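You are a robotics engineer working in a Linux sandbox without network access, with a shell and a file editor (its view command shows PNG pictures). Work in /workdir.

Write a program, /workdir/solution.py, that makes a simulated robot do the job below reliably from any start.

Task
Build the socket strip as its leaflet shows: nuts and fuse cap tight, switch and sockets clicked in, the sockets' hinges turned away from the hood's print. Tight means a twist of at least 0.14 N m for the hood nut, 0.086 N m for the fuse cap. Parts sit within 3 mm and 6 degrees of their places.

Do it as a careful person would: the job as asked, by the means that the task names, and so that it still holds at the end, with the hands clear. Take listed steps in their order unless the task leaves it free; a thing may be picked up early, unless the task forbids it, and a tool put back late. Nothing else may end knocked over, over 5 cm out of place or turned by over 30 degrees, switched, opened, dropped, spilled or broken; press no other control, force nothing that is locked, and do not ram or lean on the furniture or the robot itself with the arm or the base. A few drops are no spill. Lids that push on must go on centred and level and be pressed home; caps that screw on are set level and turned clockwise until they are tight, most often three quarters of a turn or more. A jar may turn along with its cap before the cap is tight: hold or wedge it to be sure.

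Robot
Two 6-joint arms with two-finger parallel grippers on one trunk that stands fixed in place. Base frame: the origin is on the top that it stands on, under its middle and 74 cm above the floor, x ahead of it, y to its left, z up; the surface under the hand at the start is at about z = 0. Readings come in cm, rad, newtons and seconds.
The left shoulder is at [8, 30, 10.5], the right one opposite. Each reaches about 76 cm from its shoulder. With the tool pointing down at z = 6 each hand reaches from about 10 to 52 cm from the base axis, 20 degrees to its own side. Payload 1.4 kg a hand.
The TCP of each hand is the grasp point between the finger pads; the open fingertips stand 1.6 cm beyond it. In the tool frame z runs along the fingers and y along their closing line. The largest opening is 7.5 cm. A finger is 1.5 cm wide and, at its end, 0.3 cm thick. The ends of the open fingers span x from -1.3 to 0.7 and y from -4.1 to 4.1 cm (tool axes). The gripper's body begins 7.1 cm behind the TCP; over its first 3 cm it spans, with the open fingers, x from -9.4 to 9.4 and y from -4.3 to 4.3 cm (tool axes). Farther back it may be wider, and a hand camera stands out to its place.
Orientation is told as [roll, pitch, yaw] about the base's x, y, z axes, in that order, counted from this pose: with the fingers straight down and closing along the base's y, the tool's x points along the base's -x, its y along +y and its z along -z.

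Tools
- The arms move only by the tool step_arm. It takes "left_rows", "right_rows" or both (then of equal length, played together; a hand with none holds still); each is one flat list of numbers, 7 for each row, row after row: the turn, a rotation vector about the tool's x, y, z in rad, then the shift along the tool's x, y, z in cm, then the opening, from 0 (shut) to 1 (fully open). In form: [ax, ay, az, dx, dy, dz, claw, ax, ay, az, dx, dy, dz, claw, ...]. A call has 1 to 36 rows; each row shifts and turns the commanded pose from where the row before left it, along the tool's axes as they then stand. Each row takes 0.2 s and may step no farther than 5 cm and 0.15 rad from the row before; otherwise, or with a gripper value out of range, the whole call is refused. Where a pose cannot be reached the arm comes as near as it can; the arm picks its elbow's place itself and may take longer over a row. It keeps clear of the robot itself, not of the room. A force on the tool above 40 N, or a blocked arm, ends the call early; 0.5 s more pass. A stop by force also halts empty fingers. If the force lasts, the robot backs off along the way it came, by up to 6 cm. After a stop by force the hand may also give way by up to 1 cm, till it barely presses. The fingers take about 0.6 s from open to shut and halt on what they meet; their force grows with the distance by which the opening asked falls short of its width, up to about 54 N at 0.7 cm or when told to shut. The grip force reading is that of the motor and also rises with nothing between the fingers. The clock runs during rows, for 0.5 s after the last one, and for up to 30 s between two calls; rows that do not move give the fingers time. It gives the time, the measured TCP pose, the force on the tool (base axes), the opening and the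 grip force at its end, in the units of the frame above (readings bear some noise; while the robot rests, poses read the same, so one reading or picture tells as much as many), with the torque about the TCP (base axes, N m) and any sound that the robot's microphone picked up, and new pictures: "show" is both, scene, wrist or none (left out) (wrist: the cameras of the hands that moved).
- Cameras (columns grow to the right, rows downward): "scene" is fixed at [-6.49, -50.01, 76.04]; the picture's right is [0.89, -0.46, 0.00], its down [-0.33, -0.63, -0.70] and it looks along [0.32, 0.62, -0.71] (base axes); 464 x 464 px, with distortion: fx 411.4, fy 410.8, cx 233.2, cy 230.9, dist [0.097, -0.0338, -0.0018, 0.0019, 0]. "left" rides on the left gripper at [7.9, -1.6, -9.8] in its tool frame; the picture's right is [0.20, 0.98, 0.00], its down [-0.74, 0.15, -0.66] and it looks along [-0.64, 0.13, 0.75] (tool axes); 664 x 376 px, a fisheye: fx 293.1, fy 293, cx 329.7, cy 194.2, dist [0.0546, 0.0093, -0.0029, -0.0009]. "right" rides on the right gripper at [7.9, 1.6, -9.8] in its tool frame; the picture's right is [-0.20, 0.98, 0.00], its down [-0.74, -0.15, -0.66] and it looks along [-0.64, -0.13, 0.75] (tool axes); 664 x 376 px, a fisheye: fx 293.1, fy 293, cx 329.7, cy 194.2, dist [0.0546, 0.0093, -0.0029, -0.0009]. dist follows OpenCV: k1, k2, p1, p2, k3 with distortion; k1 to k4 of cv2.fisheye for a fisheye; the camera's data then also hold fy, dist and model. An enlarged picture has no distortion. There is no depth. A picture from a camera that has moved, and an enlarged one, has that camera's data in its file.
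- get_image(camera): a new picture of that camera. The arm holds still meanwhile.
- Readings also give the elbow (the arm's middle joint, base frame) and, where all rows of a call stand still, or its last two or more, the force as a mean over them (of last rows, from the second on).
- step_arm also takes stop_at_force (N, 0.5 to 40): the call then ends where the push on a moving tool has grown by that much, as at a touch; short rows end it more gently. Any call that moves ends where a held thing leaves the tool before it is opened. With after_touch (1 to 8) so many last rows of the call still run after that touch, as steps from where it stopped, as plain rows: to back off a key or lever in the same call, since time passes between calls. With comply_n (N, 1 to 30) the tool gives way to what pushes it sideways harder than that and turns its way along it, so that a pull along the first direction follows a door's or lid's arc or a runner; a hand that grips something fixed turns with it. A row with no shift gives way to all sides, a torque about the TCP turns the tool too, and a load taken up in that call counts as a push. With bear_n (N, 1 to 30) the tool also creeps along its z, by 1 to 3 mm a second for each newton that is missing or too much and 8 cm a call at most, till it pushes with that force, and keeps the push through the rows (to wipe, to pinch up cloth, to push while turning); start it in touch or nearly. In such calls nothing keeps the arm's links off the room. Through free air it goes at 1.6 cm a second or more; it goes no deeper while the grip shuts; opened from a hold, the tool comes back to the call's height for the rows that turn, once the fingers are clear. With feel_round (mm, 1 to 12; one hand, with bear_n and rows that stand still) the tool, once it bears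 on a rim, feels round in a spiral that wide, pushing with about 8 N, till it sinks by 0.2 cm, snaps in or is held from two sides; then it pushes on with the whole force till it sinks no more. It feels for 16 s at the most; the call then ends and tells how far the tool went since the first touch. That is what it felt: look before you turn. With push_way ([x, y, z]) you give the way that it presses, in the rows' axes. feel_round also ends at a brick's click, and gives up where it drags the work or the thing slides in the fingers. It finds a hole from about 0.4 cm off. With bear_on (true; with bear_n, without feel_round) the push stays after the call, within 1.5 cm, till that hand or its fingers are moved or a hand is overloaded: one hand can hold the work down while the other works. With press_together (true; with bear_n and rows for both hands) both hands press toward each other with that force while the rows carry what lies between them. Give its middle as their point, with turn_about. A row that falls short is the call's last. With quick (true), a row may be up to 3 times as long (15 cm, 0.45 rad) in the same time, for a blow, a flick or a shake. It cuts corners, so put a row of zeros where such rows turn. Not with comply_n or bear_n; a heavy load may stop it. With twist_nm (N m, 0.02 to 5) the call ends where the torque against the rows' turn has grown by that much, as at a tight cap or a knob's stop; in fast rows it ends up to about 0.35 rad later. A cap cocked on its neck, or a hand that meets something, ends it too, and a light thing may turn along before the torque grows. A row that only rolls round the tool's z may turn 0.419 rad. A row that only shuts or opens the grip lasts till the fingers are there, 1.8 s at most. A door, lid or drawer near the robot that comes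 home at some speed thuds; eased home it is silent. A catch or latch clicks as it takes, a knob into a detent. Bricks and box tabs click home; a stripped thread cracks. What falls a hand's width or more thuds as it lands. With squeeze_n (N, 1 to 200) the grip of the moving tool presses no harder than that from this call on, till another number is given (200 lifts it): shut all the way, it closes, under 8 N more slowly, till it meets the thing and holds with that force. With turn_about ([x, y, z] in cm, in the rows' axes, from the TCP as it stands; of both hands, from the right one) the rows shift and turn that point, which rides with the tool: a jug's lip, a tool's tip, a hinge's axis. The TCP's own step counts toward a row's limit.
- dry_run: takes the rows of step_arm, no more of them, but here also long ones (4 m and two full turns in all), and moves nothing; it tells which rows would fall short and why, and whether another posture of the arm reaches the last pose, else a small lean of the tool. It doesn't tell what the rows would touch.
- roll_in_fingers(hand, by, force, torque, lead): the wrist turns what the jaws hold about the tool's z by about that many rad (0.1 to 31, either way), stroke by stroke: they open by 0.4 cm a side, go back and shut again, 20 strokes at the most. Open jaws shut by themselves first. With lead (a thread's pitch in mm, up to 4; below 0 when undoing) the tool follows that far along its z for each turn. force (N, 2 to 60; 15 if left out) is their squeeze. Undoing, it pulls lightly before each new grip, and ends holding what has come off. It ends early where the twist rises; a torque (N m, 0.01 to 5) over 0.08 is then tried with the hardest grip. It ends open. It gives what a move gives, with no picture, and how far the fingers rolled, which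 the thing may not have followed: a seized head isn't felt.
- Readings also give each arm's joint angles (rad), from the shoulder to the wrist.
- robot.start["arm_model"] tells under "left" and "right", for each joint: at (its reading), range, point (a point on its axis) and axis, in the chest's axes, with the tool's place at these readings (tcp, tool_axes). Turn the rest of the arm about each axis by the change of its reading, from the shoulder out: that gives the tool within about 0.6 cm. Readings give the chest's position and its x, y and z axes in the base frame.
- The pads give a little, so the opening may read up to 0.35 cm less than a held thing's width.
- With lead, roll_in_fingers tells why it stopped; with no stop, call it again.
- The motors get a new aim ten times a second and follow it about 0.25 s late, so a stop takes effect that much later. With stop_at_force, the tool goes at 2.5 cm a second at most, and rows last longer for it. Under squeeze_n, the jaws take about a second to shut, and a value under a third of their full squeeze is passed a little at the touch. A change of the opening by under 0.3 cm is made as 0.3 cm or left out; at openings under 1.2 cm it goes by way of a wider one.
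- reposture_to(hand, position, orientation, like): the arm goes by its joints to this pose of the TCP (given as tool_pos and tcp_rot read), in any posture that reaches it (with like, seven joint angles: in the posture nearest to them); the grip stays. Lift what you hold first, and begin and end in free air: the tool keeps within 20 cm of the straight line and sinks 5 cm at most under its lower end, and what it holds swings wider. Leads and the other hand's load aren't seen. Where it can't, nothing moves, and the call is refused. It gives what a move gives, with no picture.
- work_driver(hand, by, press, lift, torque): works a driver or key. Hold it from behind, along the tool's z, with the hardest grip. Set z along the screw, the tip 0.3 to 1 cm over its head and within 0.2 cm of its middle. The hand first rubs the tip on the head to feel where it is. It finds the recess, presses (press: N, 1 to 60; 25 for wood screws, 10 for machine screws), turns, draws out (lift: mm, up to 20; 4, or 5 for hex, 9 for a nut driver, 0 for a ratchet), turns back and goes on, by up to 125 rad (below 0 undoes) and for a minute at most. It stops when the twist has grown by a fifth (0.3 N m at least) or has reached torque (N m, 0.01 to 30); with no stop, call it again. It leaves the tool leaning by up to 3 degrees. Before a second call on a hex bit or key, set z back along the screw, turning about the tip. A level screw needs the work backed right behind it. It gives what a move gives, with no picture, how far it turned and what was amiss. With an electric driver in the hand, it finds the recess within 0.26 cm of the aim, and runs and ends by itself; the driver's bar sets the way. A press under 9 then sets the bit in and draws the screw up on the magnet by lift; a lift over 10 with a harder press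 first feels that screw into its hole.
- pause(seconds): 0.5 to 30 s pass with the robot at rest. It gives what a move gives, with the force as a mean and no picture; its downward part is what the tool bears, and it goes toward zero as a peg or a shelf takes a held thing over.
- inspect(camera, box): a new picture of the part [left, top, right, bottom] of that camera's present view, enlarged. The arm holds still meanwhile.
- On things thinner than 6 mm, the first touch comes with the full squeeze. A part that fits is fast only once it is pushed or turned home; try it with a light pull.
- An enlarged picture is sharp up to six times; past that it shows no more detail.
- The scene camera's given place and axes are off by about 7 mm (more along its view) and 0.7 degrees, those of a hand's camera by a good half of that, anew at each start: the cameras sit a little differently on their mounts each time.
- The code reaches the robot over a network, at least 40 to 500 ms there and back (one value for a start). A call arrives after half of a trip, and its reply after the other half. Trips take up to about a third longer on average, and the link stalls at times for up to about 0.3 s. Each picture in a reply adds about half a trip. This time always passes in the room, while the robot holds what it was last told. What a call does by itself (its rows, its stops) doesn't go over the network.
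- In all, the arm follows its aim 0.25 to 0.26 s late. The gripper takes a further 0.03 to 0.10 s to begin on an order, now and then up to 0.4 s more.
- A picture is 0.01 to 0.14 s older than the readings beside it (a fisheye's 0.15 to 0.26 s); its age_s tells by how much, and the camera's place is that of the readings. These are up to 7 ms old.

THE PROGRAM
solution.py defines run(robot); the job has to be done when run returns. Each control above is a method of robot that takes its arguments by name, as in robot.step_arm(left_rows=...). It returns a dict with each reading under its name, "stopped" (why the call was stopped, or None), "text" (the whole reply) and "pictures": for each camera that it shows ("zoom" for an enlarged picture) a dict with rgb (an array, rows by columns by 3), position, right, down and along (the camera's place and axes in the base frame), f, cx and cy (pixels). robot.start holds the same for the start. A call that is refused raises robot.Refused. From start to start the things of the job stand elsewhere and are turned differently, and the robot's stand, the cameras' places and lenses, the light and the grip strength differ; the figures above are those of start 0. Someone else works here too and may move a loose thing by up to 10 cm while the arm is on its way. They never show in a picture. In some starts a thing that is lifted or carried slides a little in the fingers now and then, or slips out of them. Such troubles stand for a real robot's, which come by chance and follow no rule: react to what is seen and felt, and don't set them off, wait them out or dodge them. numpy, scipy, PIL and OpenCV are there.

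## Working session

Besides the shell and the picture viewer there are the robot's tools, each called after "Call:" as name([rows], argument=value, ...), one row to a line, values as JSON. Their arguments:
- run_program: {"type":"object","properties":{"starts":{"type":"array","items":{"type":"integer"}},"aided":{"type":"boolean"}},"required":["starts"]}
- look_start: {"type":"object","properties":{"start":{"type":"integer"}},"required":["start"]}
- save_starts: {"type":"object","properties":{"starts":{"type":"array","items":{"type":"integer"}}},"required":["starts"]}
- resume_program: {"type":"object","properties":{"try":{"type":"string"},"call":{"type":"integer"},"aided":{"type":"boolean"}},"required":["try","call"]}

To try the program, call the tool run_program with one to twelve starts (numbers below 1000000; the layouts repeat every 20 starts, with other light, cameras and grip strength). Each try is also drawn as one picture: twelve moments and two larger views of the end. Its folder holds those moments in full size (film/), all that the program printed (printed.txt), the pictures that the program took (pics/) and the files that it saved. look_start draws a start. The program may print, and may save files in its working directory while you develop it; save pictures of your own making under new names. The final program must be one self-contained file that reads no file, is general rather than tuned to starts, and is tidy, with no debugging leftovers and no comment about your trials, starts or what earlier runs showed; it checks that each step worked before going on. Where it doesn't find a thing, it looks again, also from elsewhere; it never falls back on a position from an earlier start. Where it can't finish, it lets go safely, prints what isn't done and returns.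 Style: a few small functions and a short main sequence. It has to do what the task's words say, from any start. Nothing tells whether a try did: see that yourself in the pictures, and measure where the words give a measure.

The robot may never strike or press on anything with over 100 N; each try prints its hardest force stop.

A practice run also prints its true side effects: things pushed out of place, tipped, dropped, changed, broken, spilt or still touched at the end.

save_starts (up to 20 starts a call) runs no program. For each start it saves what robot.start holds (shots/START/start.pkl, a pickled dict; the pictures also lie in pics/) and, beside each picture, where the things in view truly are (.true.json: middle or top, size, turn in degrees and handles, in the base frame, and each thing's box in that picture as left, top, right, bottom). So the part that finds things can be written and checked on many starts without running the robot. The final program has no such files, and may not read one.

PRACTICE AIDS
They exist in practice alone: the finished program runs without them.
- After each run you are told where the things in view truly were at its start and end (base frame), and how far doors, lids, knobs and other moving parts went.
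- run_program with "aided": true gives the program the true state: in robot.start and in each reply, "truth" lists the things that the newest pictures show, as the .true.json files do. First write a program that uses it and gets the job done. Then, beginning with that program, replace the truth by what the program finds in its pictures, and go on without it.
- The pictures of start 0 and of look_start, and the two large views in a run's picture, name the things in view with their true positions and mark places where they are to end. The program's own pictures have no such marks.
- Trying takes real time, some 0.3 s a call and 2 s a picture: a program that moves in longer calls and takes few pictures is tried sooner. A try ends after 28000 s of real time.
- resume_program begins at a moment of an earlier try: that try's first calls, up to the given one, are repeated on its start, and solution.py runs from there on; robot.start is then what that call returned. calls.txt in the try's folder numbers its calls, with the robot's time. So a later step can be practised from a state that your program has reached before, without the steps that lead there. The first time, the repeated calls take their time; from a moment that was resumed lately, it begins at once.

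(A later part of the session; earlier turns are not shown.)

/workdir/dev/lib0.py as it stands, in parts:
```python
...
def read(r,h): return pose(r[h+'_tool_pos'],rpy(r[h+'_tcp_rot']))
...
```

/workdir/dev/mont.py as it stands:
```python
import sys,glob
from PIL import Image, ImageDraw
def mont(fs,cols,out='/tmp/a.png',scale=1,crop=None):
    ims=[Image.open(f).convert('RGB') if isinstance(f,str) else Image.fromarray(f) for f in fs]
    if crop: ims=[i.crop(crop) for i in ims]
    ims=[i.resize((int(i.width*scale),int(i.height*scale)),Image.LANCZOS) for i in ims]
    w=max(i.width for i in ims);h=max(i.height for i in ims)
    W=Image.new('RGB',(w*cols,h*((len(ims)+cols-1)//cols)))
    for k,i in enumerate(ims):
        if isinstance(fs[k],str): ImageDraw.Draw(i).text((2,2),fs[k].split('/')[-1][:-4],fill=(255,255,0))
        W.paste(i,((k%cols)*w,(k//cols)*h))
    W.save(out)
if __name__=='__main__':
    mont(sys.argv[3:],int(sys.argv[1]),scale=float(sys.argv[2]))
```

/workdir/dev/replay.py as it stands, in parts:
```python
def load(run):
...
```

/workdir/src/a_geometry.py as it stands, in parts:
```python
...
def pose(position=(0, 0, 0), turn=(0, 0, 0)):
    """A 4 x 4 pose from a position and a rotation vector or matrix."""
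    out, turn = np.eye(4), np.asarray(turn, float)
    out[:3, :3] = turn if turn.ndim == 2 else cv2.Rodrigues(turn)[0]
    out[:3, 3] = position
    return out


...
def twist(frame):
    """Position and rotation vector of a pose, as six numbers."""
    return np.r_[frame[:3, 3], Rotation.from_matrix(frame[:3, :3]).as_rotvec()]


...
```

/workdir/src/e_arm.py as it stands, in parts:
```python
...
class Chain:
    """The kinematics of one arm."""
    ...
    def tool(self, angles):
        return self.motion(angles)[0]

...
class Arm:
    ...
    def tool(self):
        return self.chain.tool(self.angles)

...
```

```bash
cd /workdir && cat > /tmp/t2.py <<'E'
exec(open('/workdir/dev/prod.py').read())
from scipy.optimize import least_squares
ALL=pickle.load(open('/tmp/obs.pkl','rb'))
for terms in ('','foot'):
  print(terms)
  for s,(S,obs,TF) in ALL.items():
    C=[Chain(S,h) for h in ('left','right')]
    W=[np.linalg.cholesky(inv(inv(o[4])+np.diag([.06**2]*3+[.004**2]*3))).T for o in obs]
    def res(x):
        dq=x[:12].reshape(2,6); m=x[12:24].reshape(2,6)*('foot' in terms); ob=x[24:].reshape(2,3); r=[]
        for o,w in zip(obs,W):
            a=o[0]; F=pose(m[a,:3],m[a,3:]*[1,1,0])@C[a].tool(o[1]+dq[a])@o[3]; B=TF[o[2]]@pose([*ob[o[2],:2],0],[0,0,ob[o[2],2]])
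            r.append(w@twist(inv(B)@F))
        res.r=np.array(r)
        return np.r_[res.r.ravel(),x[:12]/.035,(x[12:24].reshape(2,6)/[2,2,2,.02,.02,.02]).ravel(),(ob/[.03,.03,.005]).ravel()]
    x=least_squares(res,np.zeros(30),loss='soft_l1').x; res(x)
    print(s,'med %.2f'%np.median(norm(res.r,axis=1)),x[:6],x[6:12],*([x[12:17].round(2),x[18:23].round(2)] if terms else []))
    if terms and s in(7,12): print(norm(res.r,axis=1).round(0))
E
python3 /tmp/t2.py
```

```text
0 med 2.47 [ 0.008  0.005 -0.011  0.008  0.027  0.023] [ 0.009  0.005 -0.01  -0.007 -0.001 -0.035]
2 med 4.37 [ 0.021 -0.026  0.015 -0.09  -0.004  0.007] [-0.027  0.026 -0.036  0.035 -0.014 -0.06 ]
5 med 3.53 [ 0.    -0.003  0.002  0.011  0.001  0.048] [-0.006  0.039 -0.045  0.071  0.035  0.018]
7 med 3.89 [ 0.008  0.001 -0.004 -0.003  0.005 -0.018] [-0.037  0.062 -0.068  0.114  0.001  0.061]
9 med 2.42 [-0.009  0.001 -0.004  0.01  -0.024 -0.006] [ 0.015  0.009 -0.01  -0.006  0.016 -0.014]
12 med 3.99 [ 0.017  0.076 -0.067  0.104  0.035  0.036] [ 0.037 -0.029  0.049 -0.065  0.017 -0.02 ]
17 med 3.02 [ 0.002  0.004 -0.003  0.014 -0.     0.001] [-0.013  0.012 -0.01   0.047 -0.006  0.015]
19 med 2.34 [-0.023  0.001  0.002  0.023  0.005 -0.008] [ 0.039  0.007 -0.005 -0.042  0.019 -0.007]
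foot
0 med 1.64 [ 0.01   0.019 -0.03   0.026  0.025  0.021] [ 0.004  0.017 -0.025 -0.003 -0.004 -0.034] [ 0.22 -0.02 -0.7  -0.01 -0.02] [-0.33 -0.13 -0.24 -0.   -0.01]
2 med 1.77 [-0.007  0.011 -0.046 -0.064 -0.006  0.018] [ 0.005  0.021 -0.018  0.037 -0.018 -0.065] [-2.54 -0.11 -0.87  0.   -0.01] [ 0.87 -0.22 -0.13  0.01 -0.01]
5 med 1.45 [ 0.004  0.018 -0.026  0.033 -0.004  0.047] [ 0.009  0.025 -0.005  0.056  0.025  0.028] [ 0.54  0.29 -0.86 -0.   -0.02] [ 1.44 -0.2  -0.14 -0.   -0.02]
7 med 1.50 [ 0.001  0.015 -0.025  0.015  0.    -0.016] [ 0.001  0.032 -0.037  0.109 -0.012  0.079] [ 0.11 -0.06 -0.75 -0.   -0.02] [ 2.27 -0.97 -1.   -0.01 -0.02]
[ 1.  1.  1.  1.  1.  1. 34. 10.  2.  1.  1.  2.  2.  2.  2.  5.  3.  3.  2.  3.  1.  1.  1.  1.]
9 med 1.23 [-0.007  0.011 -0.006  0.018 -0.026 -0.012] [-0.     0.02  -0.003 -0.015  0.008 -0.022] [ 0.49  0.13 -0.39 -0.   -0.02] [-0.35  0.26 -0.03  0.   -0.02]
12 med 1.60 [ 0.008  0.018 -0.043  0.151  0.033  0.016] [ 0.001  0.013 -0.007 -0.044  0.007 -0.037] [ 2.78 -0.38 -1.57  0.   -0.01] [-1.3   0.26  0.09  0.   -0.01]
[ 1.  1.  1.  2.  5.  2.  2. 27.  1.  7.  9.  2.  2.  2.  1.  1.  2.  2.  1.  1.  1.  1.  1.]
17 med 1.77 [ 0.006 -0.002 -0.025  0.042 -0.003  0.002] [ 0.008  0.025 -0.002  0.029 -0.008  0.03 ] [ 0.52  0.2  -0.66 -0.    0.  ] [ 0.9  -0.85  0.4  -0.   -0.01]
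19 med 1.15 [-0.     0.009 -0.013  0.042  0.003 -0.01 ] [ 0.013  0.02  -0.012 -0.048  0.011 -0.007] [ 0.86 -0.06 -0.65 -0.   -0.01] [-1.05 -0.34 -0.16 -0.01 -0.01]
```

```bash
cd /workdir; ls; wc -l src/* dev/*
```

```text
dev
pics
runs
shots
solution.py
src
start0
     47 src/a_geometry.py
     82 src/b_solids.py
    104 src/c_shapes.py
    154 src/d_vision.py
    170 src/e_arm.py
     77 src/f_parts.py
      0 dev/__pycache__
     34 dev/armfit.py
     62 dev/env.py
     95 dev/lib0.py
     81 dev/models.py
     14 dev/mont.py
     30 dev/prod.py
     19 dev/rect.py
     10 dev/replay.py
    979 total
```

```bash
cd /workdir; cat src/a_geometry.py src/b_solids.py src/c_shapes.py
```

```text
import functools
import itertools
from collections import namedtuple

import cv2
import numpy as np
from scipy.spatial import ConvexHull
from scipy.spatial.transform import Rotation

# ---------------------------------------------------------------- geometry

inv = np.linalg.inv
norm = np.linalg.norm


def pose(position=(0, 0, 0), turn=(0, 0, 0)):
    """A 4 x 4 pose from a position and a rotation vector or matrix."""
    out, turn = np.eye(4), np.asarray(turn, float)
    out[:3, :3] = turn if turn.ndim == 2 else cv2.Rodrigues(turn)[0]
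    out[:3, 3] = position
    return out


def shift(x=0.0, y=0.0, z=0.0):
    return pose((x, y, z))


def spin(x=0.0, y=0.0, z=0.0):
    """A turn whose rotation vector is given in degrees."""
    return pose(turn=np.radians([x, y, z]))


def twist(frame):
    """Position and rotation vector of a pose, as six numbers."""
    return np.r_[frame[:3, 3], Rotation.from_matrix(frame[:3, :3]).as_rotvec()]


def apply(frame, points):
    return np.asarray(points, float) @ frame[:3, :3].T + frame[:3, 3]


def heading(frame):
    return np.degrees(np.arctan2(frame[1, 0], frame[0, 0]))


def wrap(degrees):
    return (degrees + 180) % 360 - 180
# ---------------------------------------------------------------- solid models

Solid = namedtuple("Solid", "points colour hole", defaults=[False])


def box(xs, ys, zs, colour):
    return Solid(np.array(list(itertools.product(xs, ys, zs)), float), colour)


def lathe(profile, colour, at=(0, 0), sides=28):
    """The solid that (radius, height) pairs sweep round an upright axis."""
    angles = np.arange(sides) * 2 * np.pi / sides
    return Solid(np.array([(at[0] + r * np.cos(a), at[1] + r * np.sin(a), z)
                           for r, z in profile for a in angles]), colour)


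def disc(radius, zs, colour, at=(0, 0), sides=28):
    return lathe([(radius, z) for z in zs], colour, at, sides)


def moved(frame, solid):
    return solid._replace(points=apply(frame, solid.points))


def hole(solid):
    return solid._replace(hole=True)


def both(value):
    return -value, value


class Shape:
    """Convex solids, some of them holes, with their edges and a ray caster."""

    def __init__(self, solids):
        self.solids = solids
        self.points = np.vstack([solid.points for solid in solids])
        planes, owner, edges, first = [], [], [], 0
        for index, solid in enumerate(solids):
            hull = ConvexHull(solid.points)
            faces = hull.equations
            same = (faces[:, :3] @ faces[:, :3].T > 1 - 1e-7).argmax(1)
            kept, face = np.unique(same, return_inverse=True)
            for i, neighbours in enumerate(hull.neighbors):
                for corner, j in enumerate(neighbours):
                    if face[i] < face[j]:
                        ends = first + np.delete(hull.simplices[i], corner)
                        edges.append([*ends, len(planes) + face[i], len(planes) + face[j]])
            planes += list(faces[kept])
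            owner += [index] * len(kept)
            first += len(solid.points)
        self.planes, self.owner, self.edges = np.array(planes), np.array(owner), np.array(edges)
        self.starts = np.searchsorted(self.owner, np.arange(len(solids)))
        self.holes = np.array([solid.hole for solid in solids])
        self.colours = np.array([solid.colour for solid in solids], float)

    def cast(self, frame, eye, rays):
        """Depth and shaded colour that each ray from the eye meets, the shape being at frame."""
        eye, rays = apply(inv(frame), eye), (rays @ frame[:3, :3]).astype(np.float32)
        rate = rays @ self.planes[:, :3].T.astype(np.float32)
        rate[rate == 0] = 1e-9
        depth = -(self.planes @ np.r_[eye, 1]).astype(np.float32) / rate
        enter = np.maximum.reduceat(np.where(rate < 0, depth, 0), self.starts, axis=1)
        leave = np.minimum.reduceat(np.where(rate > 0, depth, 1e6), self.starts, axis=1)
        met, wall = enter.copy(), np.tile(np.arange(len(self.solids)), (len(rays), 1))
        for h in np.flatnonzero(self.holes):
            inside = (met > enter[:, [h]] - 1e-3) & (met < leave[:, [h]])
            met, wall = np.where(inside, leave[:, [h]], met), np.where(inside, h, wall)
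        met[(met > leave - 1e-3) | self.holes] = 1e6
        rows, nearest = np.arange(len(rays)), met.argmin(1)
        met, wall = met[rows, nearest], wall[rows, nearest]
        face = np.where(self.owner == wall[:, None], np.abs(depth - met[:, None]), 1e9).argmin(1)
        upward = np.clip(self.planes[face, :3] @ frame[2, :3], 0, 1)
        return met, self.colours[wall] * (0.62 + 0.38 * upward[:, None])

    def drawn_edges(self, eye):
        """Point numbers of the edges that are creases or outlines for an eye in the shape's frame."""
        one, other = self.planes[self.edges[:, 2]], self.planes[self.edges[:, 3]]
        sees_one, sees_other = one @ np.r_[eye, 1] > 0, other @ np.r_[eye, 1] > 0
        crease = (one[:, :3] * other[:, :3]).sum(1) < 0.8
        return self.edges[(sees_one != sees_other) | (crease & sees_one), :2]
# ---------------------------------------------------------------- the shapes of the kit (cm)
# The strip's x runs from the gland's end to the sockets' end; the hood's print is on its -y side.

MAT, GREY, FLOOR = (122, 138, 120), (116, 116, 118), (94, 94, 96)
BLACK, WHITE, STEEL, DARK = (42, 42, 42), (215, 210, 200), (290, 290, 285), (52, 51, 48)
BROWN, GREEN, BLUE, NAVY = (120, 65, 40), (40, 135, 55), (40, 70, 165), (42, 52, 145)
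BRASS, ORANGE, RED, YELLOW = (190, 145, 50), (230, 100, 35), (205, 42, 35), (220, 172, 30)
WOOD, GLASS, NICKEL, SHADE = (180, 130, 80), (235, 222, 205), (190, 186, 180), (10, 10, 10)

STUDS, TUBE, SWITCH_X, SOCKET_XS = (-13.0, 14.0), -9.4, -6.2, (-1.4, 4.2, 9.8)
LANES = {"brown": (-2, BROWN), "green": (0, GREEN), "blue": (2, BLUE)}


def base_shape():
    solids = [box((-16.1, 16.05), both(3.25), (0.05, 0.3), FLOOR), box((15.85, 16.15), both(3.35), (0, 0.9), GREY),
              disc(0.7, (0.3, 5.03), BLACK, (TUBE, 0)), disc(0.36, (5.02, 5.032), SHADE, (TUBE, 0), 20)]
    for side in (-1, 1):
        solids += [box(xs, np.multiply(side, ys), zs, GREY) for xs, ys, zs in [
            (both(16.15), (3.05, 3.35), (0, 0.9)), ((-16.15, -15.85), (1.4, 3.35), (0, 0.9)),
            ((-15.38, -14.62), (1.35, 1.55), (0.3, 2.1)), ((-15.38, -15.19), (1, 1.55), (0.3, 2.1)),
            ((-14.81, -14.62), (1, 1.55), (0.3, 2.1)), ((-7.32, -5.08), (1.95, 2.12), (0.3, 0.8))]]
        solids.append(box((SWITCH_X + 0.95 * side, SWITCH_X + 1.12 * side), both(2.12), (0.3, 0.8), GREY))
    for x in STUDS:
        solids += [disc(0.6, (0.3, 3.78), GREY, (x, 0), 20),
                   lathe([(0.25, 3.78), (0.25, 5.65), (0.12, 5.8)], STEEL, (x, 0), 14)]
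    for y, colour in LANES.values():
        solids.append(box((-1, 9.4), (y - 0.3, y + 0.3), (0.29, 0.303), colour))
        for end, wall, mouth in ((-3.81, -3.64, -2.4), (12.21, 12.04, 10.8)):
            solids.append(box((end, wall), (y - 0.52, y + 0.52), (0.3, 0.88), GREY))
            solids += [box((end, mouth), (y + 0.35 * side, y + 0.52 * side), (0.3, 0.88), GREY) for side in (-1, 1)]
    return Shape(solids)


def hood_shape():
    plate = (3.6, 3.8)
    holes = [disc(0.315, plate, NICKEL, (x, 0), 16) for x in STUDS]
    holes += [disc(1.84, plate, NICKEL, (x, 0), 40) for x in SOCKET_XS]
    holes += [disc(0.75, plate, NICKEL, (TUBE, 0), 24), box((-15.8, -15.5), both(0.99), (0, 2.2), NICKEL),
              box((SWITCH_X - 1.04, SWITCH_X + 1.04), both(1.435), plate, NICKEL)]
    return Shape([box(both(15.5), both(2.7), (0.1, 3.602), (60, 62, 58)),
                  box(both(15.8), both(3), (0, 3.8), WHITE), *map(hole, holes)])


def bar_shape(colour):
    clips = [box((x - 0.38, x + 0.38), both(0.18), (1.1, 1.38), BRASS) for x in (-5.6, 0, 5.6)]
    return Shape([box(both(7.8), both(0.295), (0, 1.1), colour), box(both(7.4), both(0.05), (1.1, 1.25), BRASS), *clips])


def block_shape():
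    screws = [lathe([(0.257, 1.47), (0.18, 1.49)], WHITE, (x, y), 12) for x in both(0.4) for y in (-1.21, 0, 1.21)]
    return Shape([box(both(0.893), both(1.895), (0, 1.47), ORANGE), *screws])


def gland_shape():
    turned = [disc(0.89, (0.13, 0.85), BLACK), moved(spin(z=30), disc(1.385, (0.85, 1.75), BLACK, sides=6)),
              lathe([(1.134, 1.75), (1.02, 2.37), (0.63, 2.75)], BLACK)]
    return Shape([box(both(0.13), both(1.29), (0, 2.4), BLACK),
                  *(moved(shift(z=1.2) @ spin(y=-90), solid) for solid in turned)])


def nut_shape():
    return Shape([lathe([(0.99, 0), (1.07, 0.17), (1.07, 1), (0.99, 1.15)], BLACK),
                  disc(0.28, (1.14, 1.152), SHADE, sides=16)])


def cap_shape():
    return Shape([lathe([(0.9, 0), (0.97, 0.1), (0.97, 1.5), (0.9, 1.6)], YELLOW)])


def fuse_shape():
    return Shape([disc(0.29, (0.65, 2.55), GLASS, sides=16),
                  disc(0.3, (2.55, 3.2), NICKEL, sides=16), disc(0.3, (0, 0.65), NICKEL, sides=16)])


def holder_shape():
    return Shape([box(both(1.78), both(1.78), (0, 1.38), WOOD)])


def switch_shape():
    rocker = [Solid(np.array([(x, y, z) for x in both(0.895) for y, z in ((0, 2), (end, 2), (0, 2.42), (end, top))]), RED)
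              for end, top in ((-1.2, 2.43), (1.2, 2.66))]
    return Shape([box(both(0.975), both(1.39), (0, 1.78), BLACK), box(both(1.25), both(1.65), (1.78, 2), BLACK), *rocker])


def socket_shape():
    """The lid's hinge is on the +y side."""
    corners = [disc(0.49, (2.2, 2.52), NAVY, (x, y), 12).points for x in both(2.01) for y in both(2.01)]
    return Shape([Solid(np.vstack(corners), NAVY), disc(1.79, (0.9, 2.2), BLACK),
                  lathe([(2.175, 2.52), (2.175, 3.47), (1.85, 3.6)], NAVY, sides=36),
                  box(both(0.79), (2.03, 2.63), (3.14, 3.5), NAVY), box(both(0.81), (-2.68, -1.9), (3.15, 3.3), NAVY),
                  *(box((0.89 * side, 1.11 * side), (2, 2.62), (2.52, 3.44), NAVY) for side in (-1, 1)),
                  *(hole(disc(0.2, (2.2, 2.52), NAVY, (x, y), 10)) for x in both(1.9) for y in both(1.9))])


FINGERTIP = 1.6
FINGER = [(FINGERTIP, 0.5, -0.45, 0, 0.33), (-0.825, 0.44, -2.68, 0.055, 0.76), (-5, 0.65, -6.65, 0.39, 2.24)]


@functools.lru_cache(None)
def finger_shape(width):
    """Both fingers in the tool's frame; FINGER lists cuts as z, front x, back x, inner y and outer y."""
    return Shape([Solid(np.array([(x, side * (width / 2 + y), z) for z, front, back, inner, outer in cuts
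                                  for x, y in ((front, inner), (front, outer), (back, inner), (back, inner + 0.25))]), DARK)
                  for side in (-1, 1) for cuts in (FINGER[:2], FINGER[1:])])
```

```bash
cd /workdir; cat src/d_vision.py src/e_arm.py
```

```text
# ---------------------------------------------------------------- fitting shapes to pictures

Body = namedtuple("Body", "shape frame blind", defaults=[False])
Outline = namedtuple("Outline", "points normals contrast ends along")
Fit = namedtuple("Fit", "frame quality count info")
VIVID = np.float32(2.5 * np.eye(3) - 0.5)  # hue counts for more than brightness, which shadows change


class Picture:
    """An enlarged picture with its pinhole camera."""

    def __init__(self, data, frame):
        self.frame, self.rgb = frame, data["rgb"]
        self.f, self.centre = data["f"], np.array([data["cx"], data["cy"]])
        self.size = np.array(self.rgb.shape[1::-1])
        self.levels = {}

    @property
    def eye(self):
        return self.frame[:3, 3]

    def pixels(self, points):
        seen = apply(inv(self.frame), points)
        return self.centre + self.f * seen[..., :2] / np.maximum(seen[..., 2:], 0.5)

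    def rays(self, pixels):
        flat = (pixels - self.centre) / self.f
        return np.c_[flat, np.ones(len(flat))] @ self.frame[:3, :3].T

    def holds(self, pixels, margin=4):
        return ((pixels > margin) & (pixels < self.size - 1 - margin)).all(-1)

    def gradients(self, step=1):
        """Colour steps across and down the picture shrunk by step, in grey levels of a sharp edge."""
        if step not in self.levels:
            smooth = cv2.GaussianBlur(self.rgb @ VIVID, (0, 0), 0.9 * step)[::step, ::step]
            gain = 0.42 * 130 / np.clip(np.median(self.rgb), 70, 190)
            self.levels[step] = [cv2.Sobel(smooth, -1, *way) * np.float32(gain) for way in ((1, 0), (0, 1))]
        return self.levels[step]


def outline(picture, body, others, spacing=5.0, limit=900):
    """Points on a body's visible edges, with the colour step that is expected across each."""
    shape, frame = body.shape, body.frame
    ends = shape.drawn_edges(apply(inv(frame), picture.eye))
    tips = picture.pixels(apply(frame, shape.points[ends]))
    length = np.minimum(norm(tips[:, 1] - tips[:, 0], axis=1), 2500)
    total = np.r_[0, np.cumsum(length)]
    marks = np.arange(spacing / 2, total[-1], spacing)
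    edge = np.searchsorted(total, marks) - 1
    ends, along = ends[edge], (marks - total[edge]) / length[edge]
    run = shape.points[ends[:, 1]] - shape.points[ends[:, 0]]
    points = shape.points[ends[:, 0]] + along[:, None] * run
    pixels = picture.pixels(apply(frame, points))
    depth = apply(inv(picture.frame) @ frame, points)[:, 2]
    keep = np.flatnonzero(picture.holds(pixels) & (depth > 2))
    if len(keep) > 2 * limit:
        keep = keep[np.linspace(0, len(keep) - 1, 2 * limit).astype(int)]
    ends, along, run, points, pixels, depth = (a[keep] for a in (ends, along, run, points, pixels, depth))
    normals = (picture.pixels(apply(frame, points + 1e-3 * run)) - pixels)[:, ::-1] * [1, -1]
    normals /= norm(normals, axis=1, keepdims=True) + 1e-12
    rays = picture.rays(np.vstack([pixels, pixels - 1.5 * normals, pixels + 1.5 * normals]))
    nearest, colour = np.full(len(rays), 1e5), np.tile(np.array(MAT, float), (len(rays), 1))
    for each in [body, *others]:
        met, shade = each.shape.cast(each.frame, picture.eye, rays)
        colour[met < nearest] = np.nan if each.blind else shade[met < nearest]
        nearest = np.minimum(nearest, met)
    _, before, after = colour.reshape(3, -1, 3)
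    contrast = np.nan_to_num(after - before) @ VIVID
    seen = (nearest[:len(points)] > depth - 0.04) & (norm(contrast, axis=1) > 24)
    return Outline(*(a[seen] for a in (points, normals, contrast, ends, along)))


def importance(edges):
    return np.minimum(norm(edges.contrast, axis=1) / 150, 1)


def agreement(step, expected):
    """How well a measured colour step bears out an edge of the expected size, from 0 to 1."""
    return np.tanh(np.maximum(step, 0) / (10 + 0.25 * expected)) ** 2


def edge_offsets(picture, frame, edges, reach):
    """Offsets and strengths of the matching colour steps across each outline point."""
    offsets = np.arange(-reach - 1, reach + 2, dtype=float)
    pixels = picture.pixels(apply(frame, edges.points))
    grid = (pixels[:, None] + offsets[:, None] * edges.normals[:, None]).astype(np.float32)
    across, down = (cv2.remap(g, grid, None, cv2.INTER_LINEAR) for g in picture.gradients(1))
    steps = across * edges.normals[:, None, :1] + down * edges.normals[:, None, 1:]
    size = norm(edges.contrast, axis=1, keepdims=True)
    profile = np.einsum("nsc,nc->ns", steps, edges.contrast / size)
    low, mid, high = profile[:, :-2], profile[:, 1:-1], profile[:, 2:]
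    peak = (mid > low) & (mid >= high)
    fine = np.where(peak, 0.5 * (low - high) / np.minimum(low - 2 * mid + high, -1e-6), 0)
    return offsets[1:-1] + fine, peak * agreement(mid, size)


def edge_rates(picture, frame, edges):
    """Pixels that each outline point moves across its edge for a twist of the body in its own frame."""
    relative = inv(picture.frame) @ frame
    seen = apply(relative, edges.points)
    inward = -(edges.normals * seen[:, :2]).sum(1) / seen[:, 2]
    pull = (np.c_[edges.normals, inward] * picture.f / seen[:, 2:]) @ relative[:3, :3]
    return np.c_[pull, np.cross(edges.points, pull)]


def nearest_edges(offsets, strength, moved_by, width):
    """For each outline point, the way to the edge that most likely is its own, and the trust in it."""
    gaps = offsets - moved_by[:, None]
    weight = strength * np.exp(-0.5 * (gaps / width) ** 2)
    total = weight.sum(1)
    return (weight * gaps).sum(1) / (total + 1e-9), total / (total + 0.25)


def refine(picture, body, others, prior, slack, reaches=(12, 6, 3)):
    """Fit a body to the picture's edges; slack is how far (cm, degrees) it may be from the prior."""
    frame = body.frame
    stiffness = np.diag(1 / np.r_[slack[:3], np.radians(slack[3:])] ** 2)
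    for reach in reaches:
        edges = outline(picture, body._replace(frame=frame), others)
        if len(edges.points) < 8:
            return Fit(frame, 0.0, 0, stiffness)
        offsets, strength = edge_offsets(picture, frame, edges, reach)
        rates, step = edge_rates(picture, frame, edges), np.zeros(6)
        drift = twist(inv(prior) @ frame)
        for width in np.geomspace(0.6 * reach, max(0.2 * reach, 0.8), 6):
            gaps, trust = nearest_edges(offsets, strength, rates @ step, width)
            weight = trust * importance(edges) / (8 * (0.3 + 0.2 * width) ** 2)
            info = rates.T @ (weight[:, None] * rates) + stiffness
            step += np.linalg.solve(info, rates.T @ (weight * gaps) - stiffness @ (drift + step))
        frame = frame @ pose(step[:3], step[3:])
    near = np.exp(-0.5 * ((offsets - (rates @ step)[:, None]) / 1.6) ** 2)
    return Fit(frame, np.average((strength * near).max(1), weights=importance(edges)), len(near), info)


def slide(picture, body, others, reach, step=3):
    """The frame that the best shift across the picture, by up to reach cm, gives a body, and its score."""
    edges = outline(picture, body, others, spacing=2.0 * step, limit=200)
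    if len(edges.points) < 8:
        return 0.0, body.frame
    points = apply(body.frame, edges.points)
    depth = np.median(apply(inv(picture.frame), points)[:, 2])
    span = int(reach * picture.f / depth / step) + 1
    field = np.pad(np.dstack(picture.gradients(step)), ((span, span + 1), (span, span + 1), (0, 0)))
    size = norm(edges.contrast, axis=1)
    weight = importance(edges)
    probes = (edges.normals[:, :, None] * (edges.contrast / size[:, None])[:, None]).reshape(-1, 6)
    score = np.zeros((2 * span + 1,) * 2, np.float32)
    corners = np.round(picture.pixels(points) / step).astype(int)
    for (u, v), probe, expected, w in zip(corners, probes.astype(np.float32), size, weight):
        score += w * agreement(field[v:v + 2 * span + 1, u:u + 2 * span + 1] @ probe, np.float32(expected))
    v, u = np.unravel_index(score.argmax(), score.shape)
    way = picture.frame[:3, :2] @ (np.array([u, v]) - span) * step * depth / picture.f
    return score.max() / weight.sum(), shift(*way) @ body.frame
# ---------------------------------------------------------------- arms

JOINTS = [0, 1, 3, 4, 5, 6]
DOWN = spin(y=180)
WIDEST = 7.5
DRAG = np.array([0.0045, 0.012, 0.0085, 0.006, 0.005, 0.005])  # rad by which friction keeps each joint behind


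class Failure(Exception):
    """A step did not work."""


def pointing(position, yaw=0.0, tilt=0.0):
    """A tool pose with the fingers down, facing yaw, and tilted forward by tilt."""
    return shift(*position) @ spin(z=yaw) @ spin(y=-tilt) @ DOWN


class Chain:
    """The kinematics of one arm."""

    def __init__(self, start, hand):
        model, chest = start["arm_model"][hand], np.array(start["chest position"])
        self.zero, self.points, self.axes = (np.array(model[key])[JOINTS] for key in ("at", "point", "axis"))
        self.points = self.points + chest
        self.axes /= norm(self.axes, axis=1, keepdims=True)
        self.low, self.high = np.array(model["range"])[JOINTS].T
        self.home = pose(model["tcp"] + chest, Rotation.from_matrix(np.transpose(model["tool_axes"])).as_matrix())
        self.foot = self.points[0] * [1, 1, 0]

    def motion(self, angles):
        """The tool's pose and how each joint shifts and turns it."""
        turn, offset, axes, points = np.eye(3), np.zeros(3), np.zeros((6, 3)), np.zeros((6, 3))
        for i, angle in enumerate(angles - self.zero):
            axes[i], points[i] = turn @ self.axes[i], turn @ self.points[i] + offset
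            turn = turn @ cv2.Rodrigues(self.axes[i] * angle)[0]
            offset = points[i] - turn @ self.points[i]
        frame = pose(offset, turn) @ self.home
        return frame, np.vstack([np.cross(axes, frame[:3, 3] - points).T, axes.T])

    def tool(self, angles):
        return self.motion(angles)[0]

    def solve(self, frame, seed=None, margin=0.0, lever=20.0):
        """Angles as near to the frame as the joints' limits allow, and the miss in cm (a radian counts as lever)."""
        if seed is None:
            x, y, _ = apply(frame, [-4.4, 0, -14]) - self.foot
            bearing = np.degrees(np.arctan2(y, x))
            roll = np.clip(wrap(heading(frame @ DOWN) - bearing), -110, 110)
            sense = np.radians(self.axes[0, 2])
            seed = [sense * bearing, 0.3, 1.5, 1.2, 1.57, -sense * roll]
        angles, low, high = np.array(seed, float), self.low + margin, self.high - margin
        scale = np.repeat([1, lever], 3)
        for _ in range(25):
            now, rates = self.motion(angles)
            miss = scale * np.r_[frame[:3, 3] - now[:3, 3], cv2.Rodrigues(frame[:3, :3] @ now[:3, :3].T)[0].ravel()]
            rates = scale[:, None] * rates
            step, free = np.zeros(6), np.ones(6, bool)
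            for _ in range(2):
                used = rates[:, free]
                rest = miss - rates[:, ~free] @ step[~free]
                step[free] = np.linalg.solve(used.T @ used + 0.05 * np.eye(free.sum()), used.T @ rest)
                step *= min(1, 0.5 / (np.abs(step).max() + 1e-9))
                free = (angles + step > low) & (angles + step < high)
                step = np.clip(angles + step, low, high) - angles
                if free.all():
                    break
            angles += step
            if np.abs(step).max() < 2e-5:
                break
        return angles, norm(miss)


class Arm:
    """One arm with its camera. Its true angles are those that it reads plus offsets, which are found by looking."""

    def __init__(self, robot, hand):
        self.robot, self.hand, self.chain = robot, hand, Chain(robot.start, hand)
        self.lens = robot.start["pictures"][hand]
        self.offsets, self.opening, self.load = np.zeros(6), WIDEST, None
        self.note(robot.start)
        self.aim = self.read.copy()
        axes = Rotation.from_matrix(np.transpose([self.lens[key] for key in ("right", "down", "along")]))
        self.mount = inv(self.chain.tool(self.read)) @ pose(self.lens["position"], axes.as_matrix())

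    def note(self, reply):
        self.reply = reply
        turn = Rotation.from_euler("xyz", self.reading("tcp_rot")).as_matrix()
        frame = pose(self.reading("tool_pos"), turn) @ DOWN
        self.read = self.chain.solve(frame, np.array(self.reading("joint angles"))[JOINTS], margin=-0.1)[0]

    def reading(self, name):
        return self.reply[f"{self.hand}_{name}"]

    @property
    def angles(self):
        return self.read + self.offsets

    @property
    def tool(self):
        return self.chain.tool(self.angles)

    @property
    def width(self):
        return self.reading("gripper_width")

    def solve(self, frame, seed=None, **options):
        """The readings at which the tool is truly at the frame, or as near as it gets, and the miss."""
        angles, miss = self.chain.solve(frame, None if seed is None else seed + self.offsets, **options)
        return angles - self.offsets, miss

    def reaches(self, frame, margin=0.06):
        return self.solve(frame, margin=margin)[1] < 0.02

    def rows(self, route, pace=1.0):
        """Rows that take the aim through a list of joint angles, and the aim after each."""
        rows, aims, here = [], [self.aim], self.chain.tool(self.aim)
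        for goal in route:
            begin, goal = aims[-1], np.clip(goal, self.chain.low + 0.003, self.chain.high - 0.003)
            for count in itertools.count(max(1, int(np.abs(goal - begin).max() / 0.2))):
                stops = np.linspace(begin, goal, count + 1)[1:]
                frames = [here, *map(self.chain.tool, stops)]
                steps = [twist(inv(a) @ b) for a, b in zip(frames, frames[1:])]
                if max(max(norm(step[:3]) / 4.8, norm(step[3:]) / 0.148) for step in steps) < pace:
                    break
            rows += [[*step[3:], *step[:3], self.opening / WIDEST] for step in steps]
            aims, here = aims + list(stops), frames[-1]
        return np.array(rows), aims[1:]

    def allows(self, route):
        """Whether the robot can follow the route without meeting itself."""
        frames = [self.chain.tool(angles) for angles in [self.aim, *self.rows(route, pace=3)[1]]]
        steps = [twist(inv(a) @ b) for a, b in zip(frames, frames[1:])]
        rows = [float(value) for step in steps for value in (*step[3:], *step[:3], self.opening / WIDEST)]
        return "fall short" not in self.robot.dry_run(**{self.hand + "_rows": rows})["text"]

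    def play(self, route, pace=1.0, **options):
        """Follow the route; returns whether it ran to its end."""
        rows, aims = self.rows(route, pace)
        for first in range(0, len(rows), 36):
            self.note(self.robot.step_arm(**{self.hand + "_rows": rows[first:first + 36].ravel().tolist()}, **options))
            self.aim = aims[first:first + 36][-1]
            if self.reply["stopped"] or "out of reach" in self.reply["text"]:
                self.aim = self.read.copy()
                return False
        return True

    def picture(self, point, radius):
        """An enlarged picture of what lies within the radius round a point."""
        seen = apply(inv(self.tool @ self.mount), point)
        lens = self.lens
        matrix = np.array([[lens["f"], 0, lens["cx"]], [0, lens["fy"], lens["cy"]], [0, 0, 1]])
        middle = cv2.fisheye.projectPoints(seen[None, None], np.zeros(3), np.zeros(3), matrix, np.array(lens["dist"]))[0]
        half = np.clip(lens["f"] * np.arctan(radius / norm(seen)), 56, 230) * np.array([1, 0.5])
        middle = np.clip(middle.ravel(), half, lens["rgb"].shape[1::-1] - half)
        reply = self.robot.inspect(camera=self.hand, box=np.r_[middle - half, middle + half].astype(int).tolist())
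        return HandPicture(self, reply["pictures"]["zoom"])


class HandPicture(Picture):
    """A picture from a hand's camera, whose place follows the arm's calibration."""

    def __init__(self, arm, data):
        super().__init__(data, None)
        self.arm, self.read, self.width = arm, arm.read, round(arm.width, 1)
        self.update()

    def update(self):
        self.tool = self.arm.chain.tool(self.read + self.arm.offsets)
        self.frame = self.tool @ self.arm.mount
        self.fingers = Body(finger_shape(self.width), self.tool, blind=True)
```

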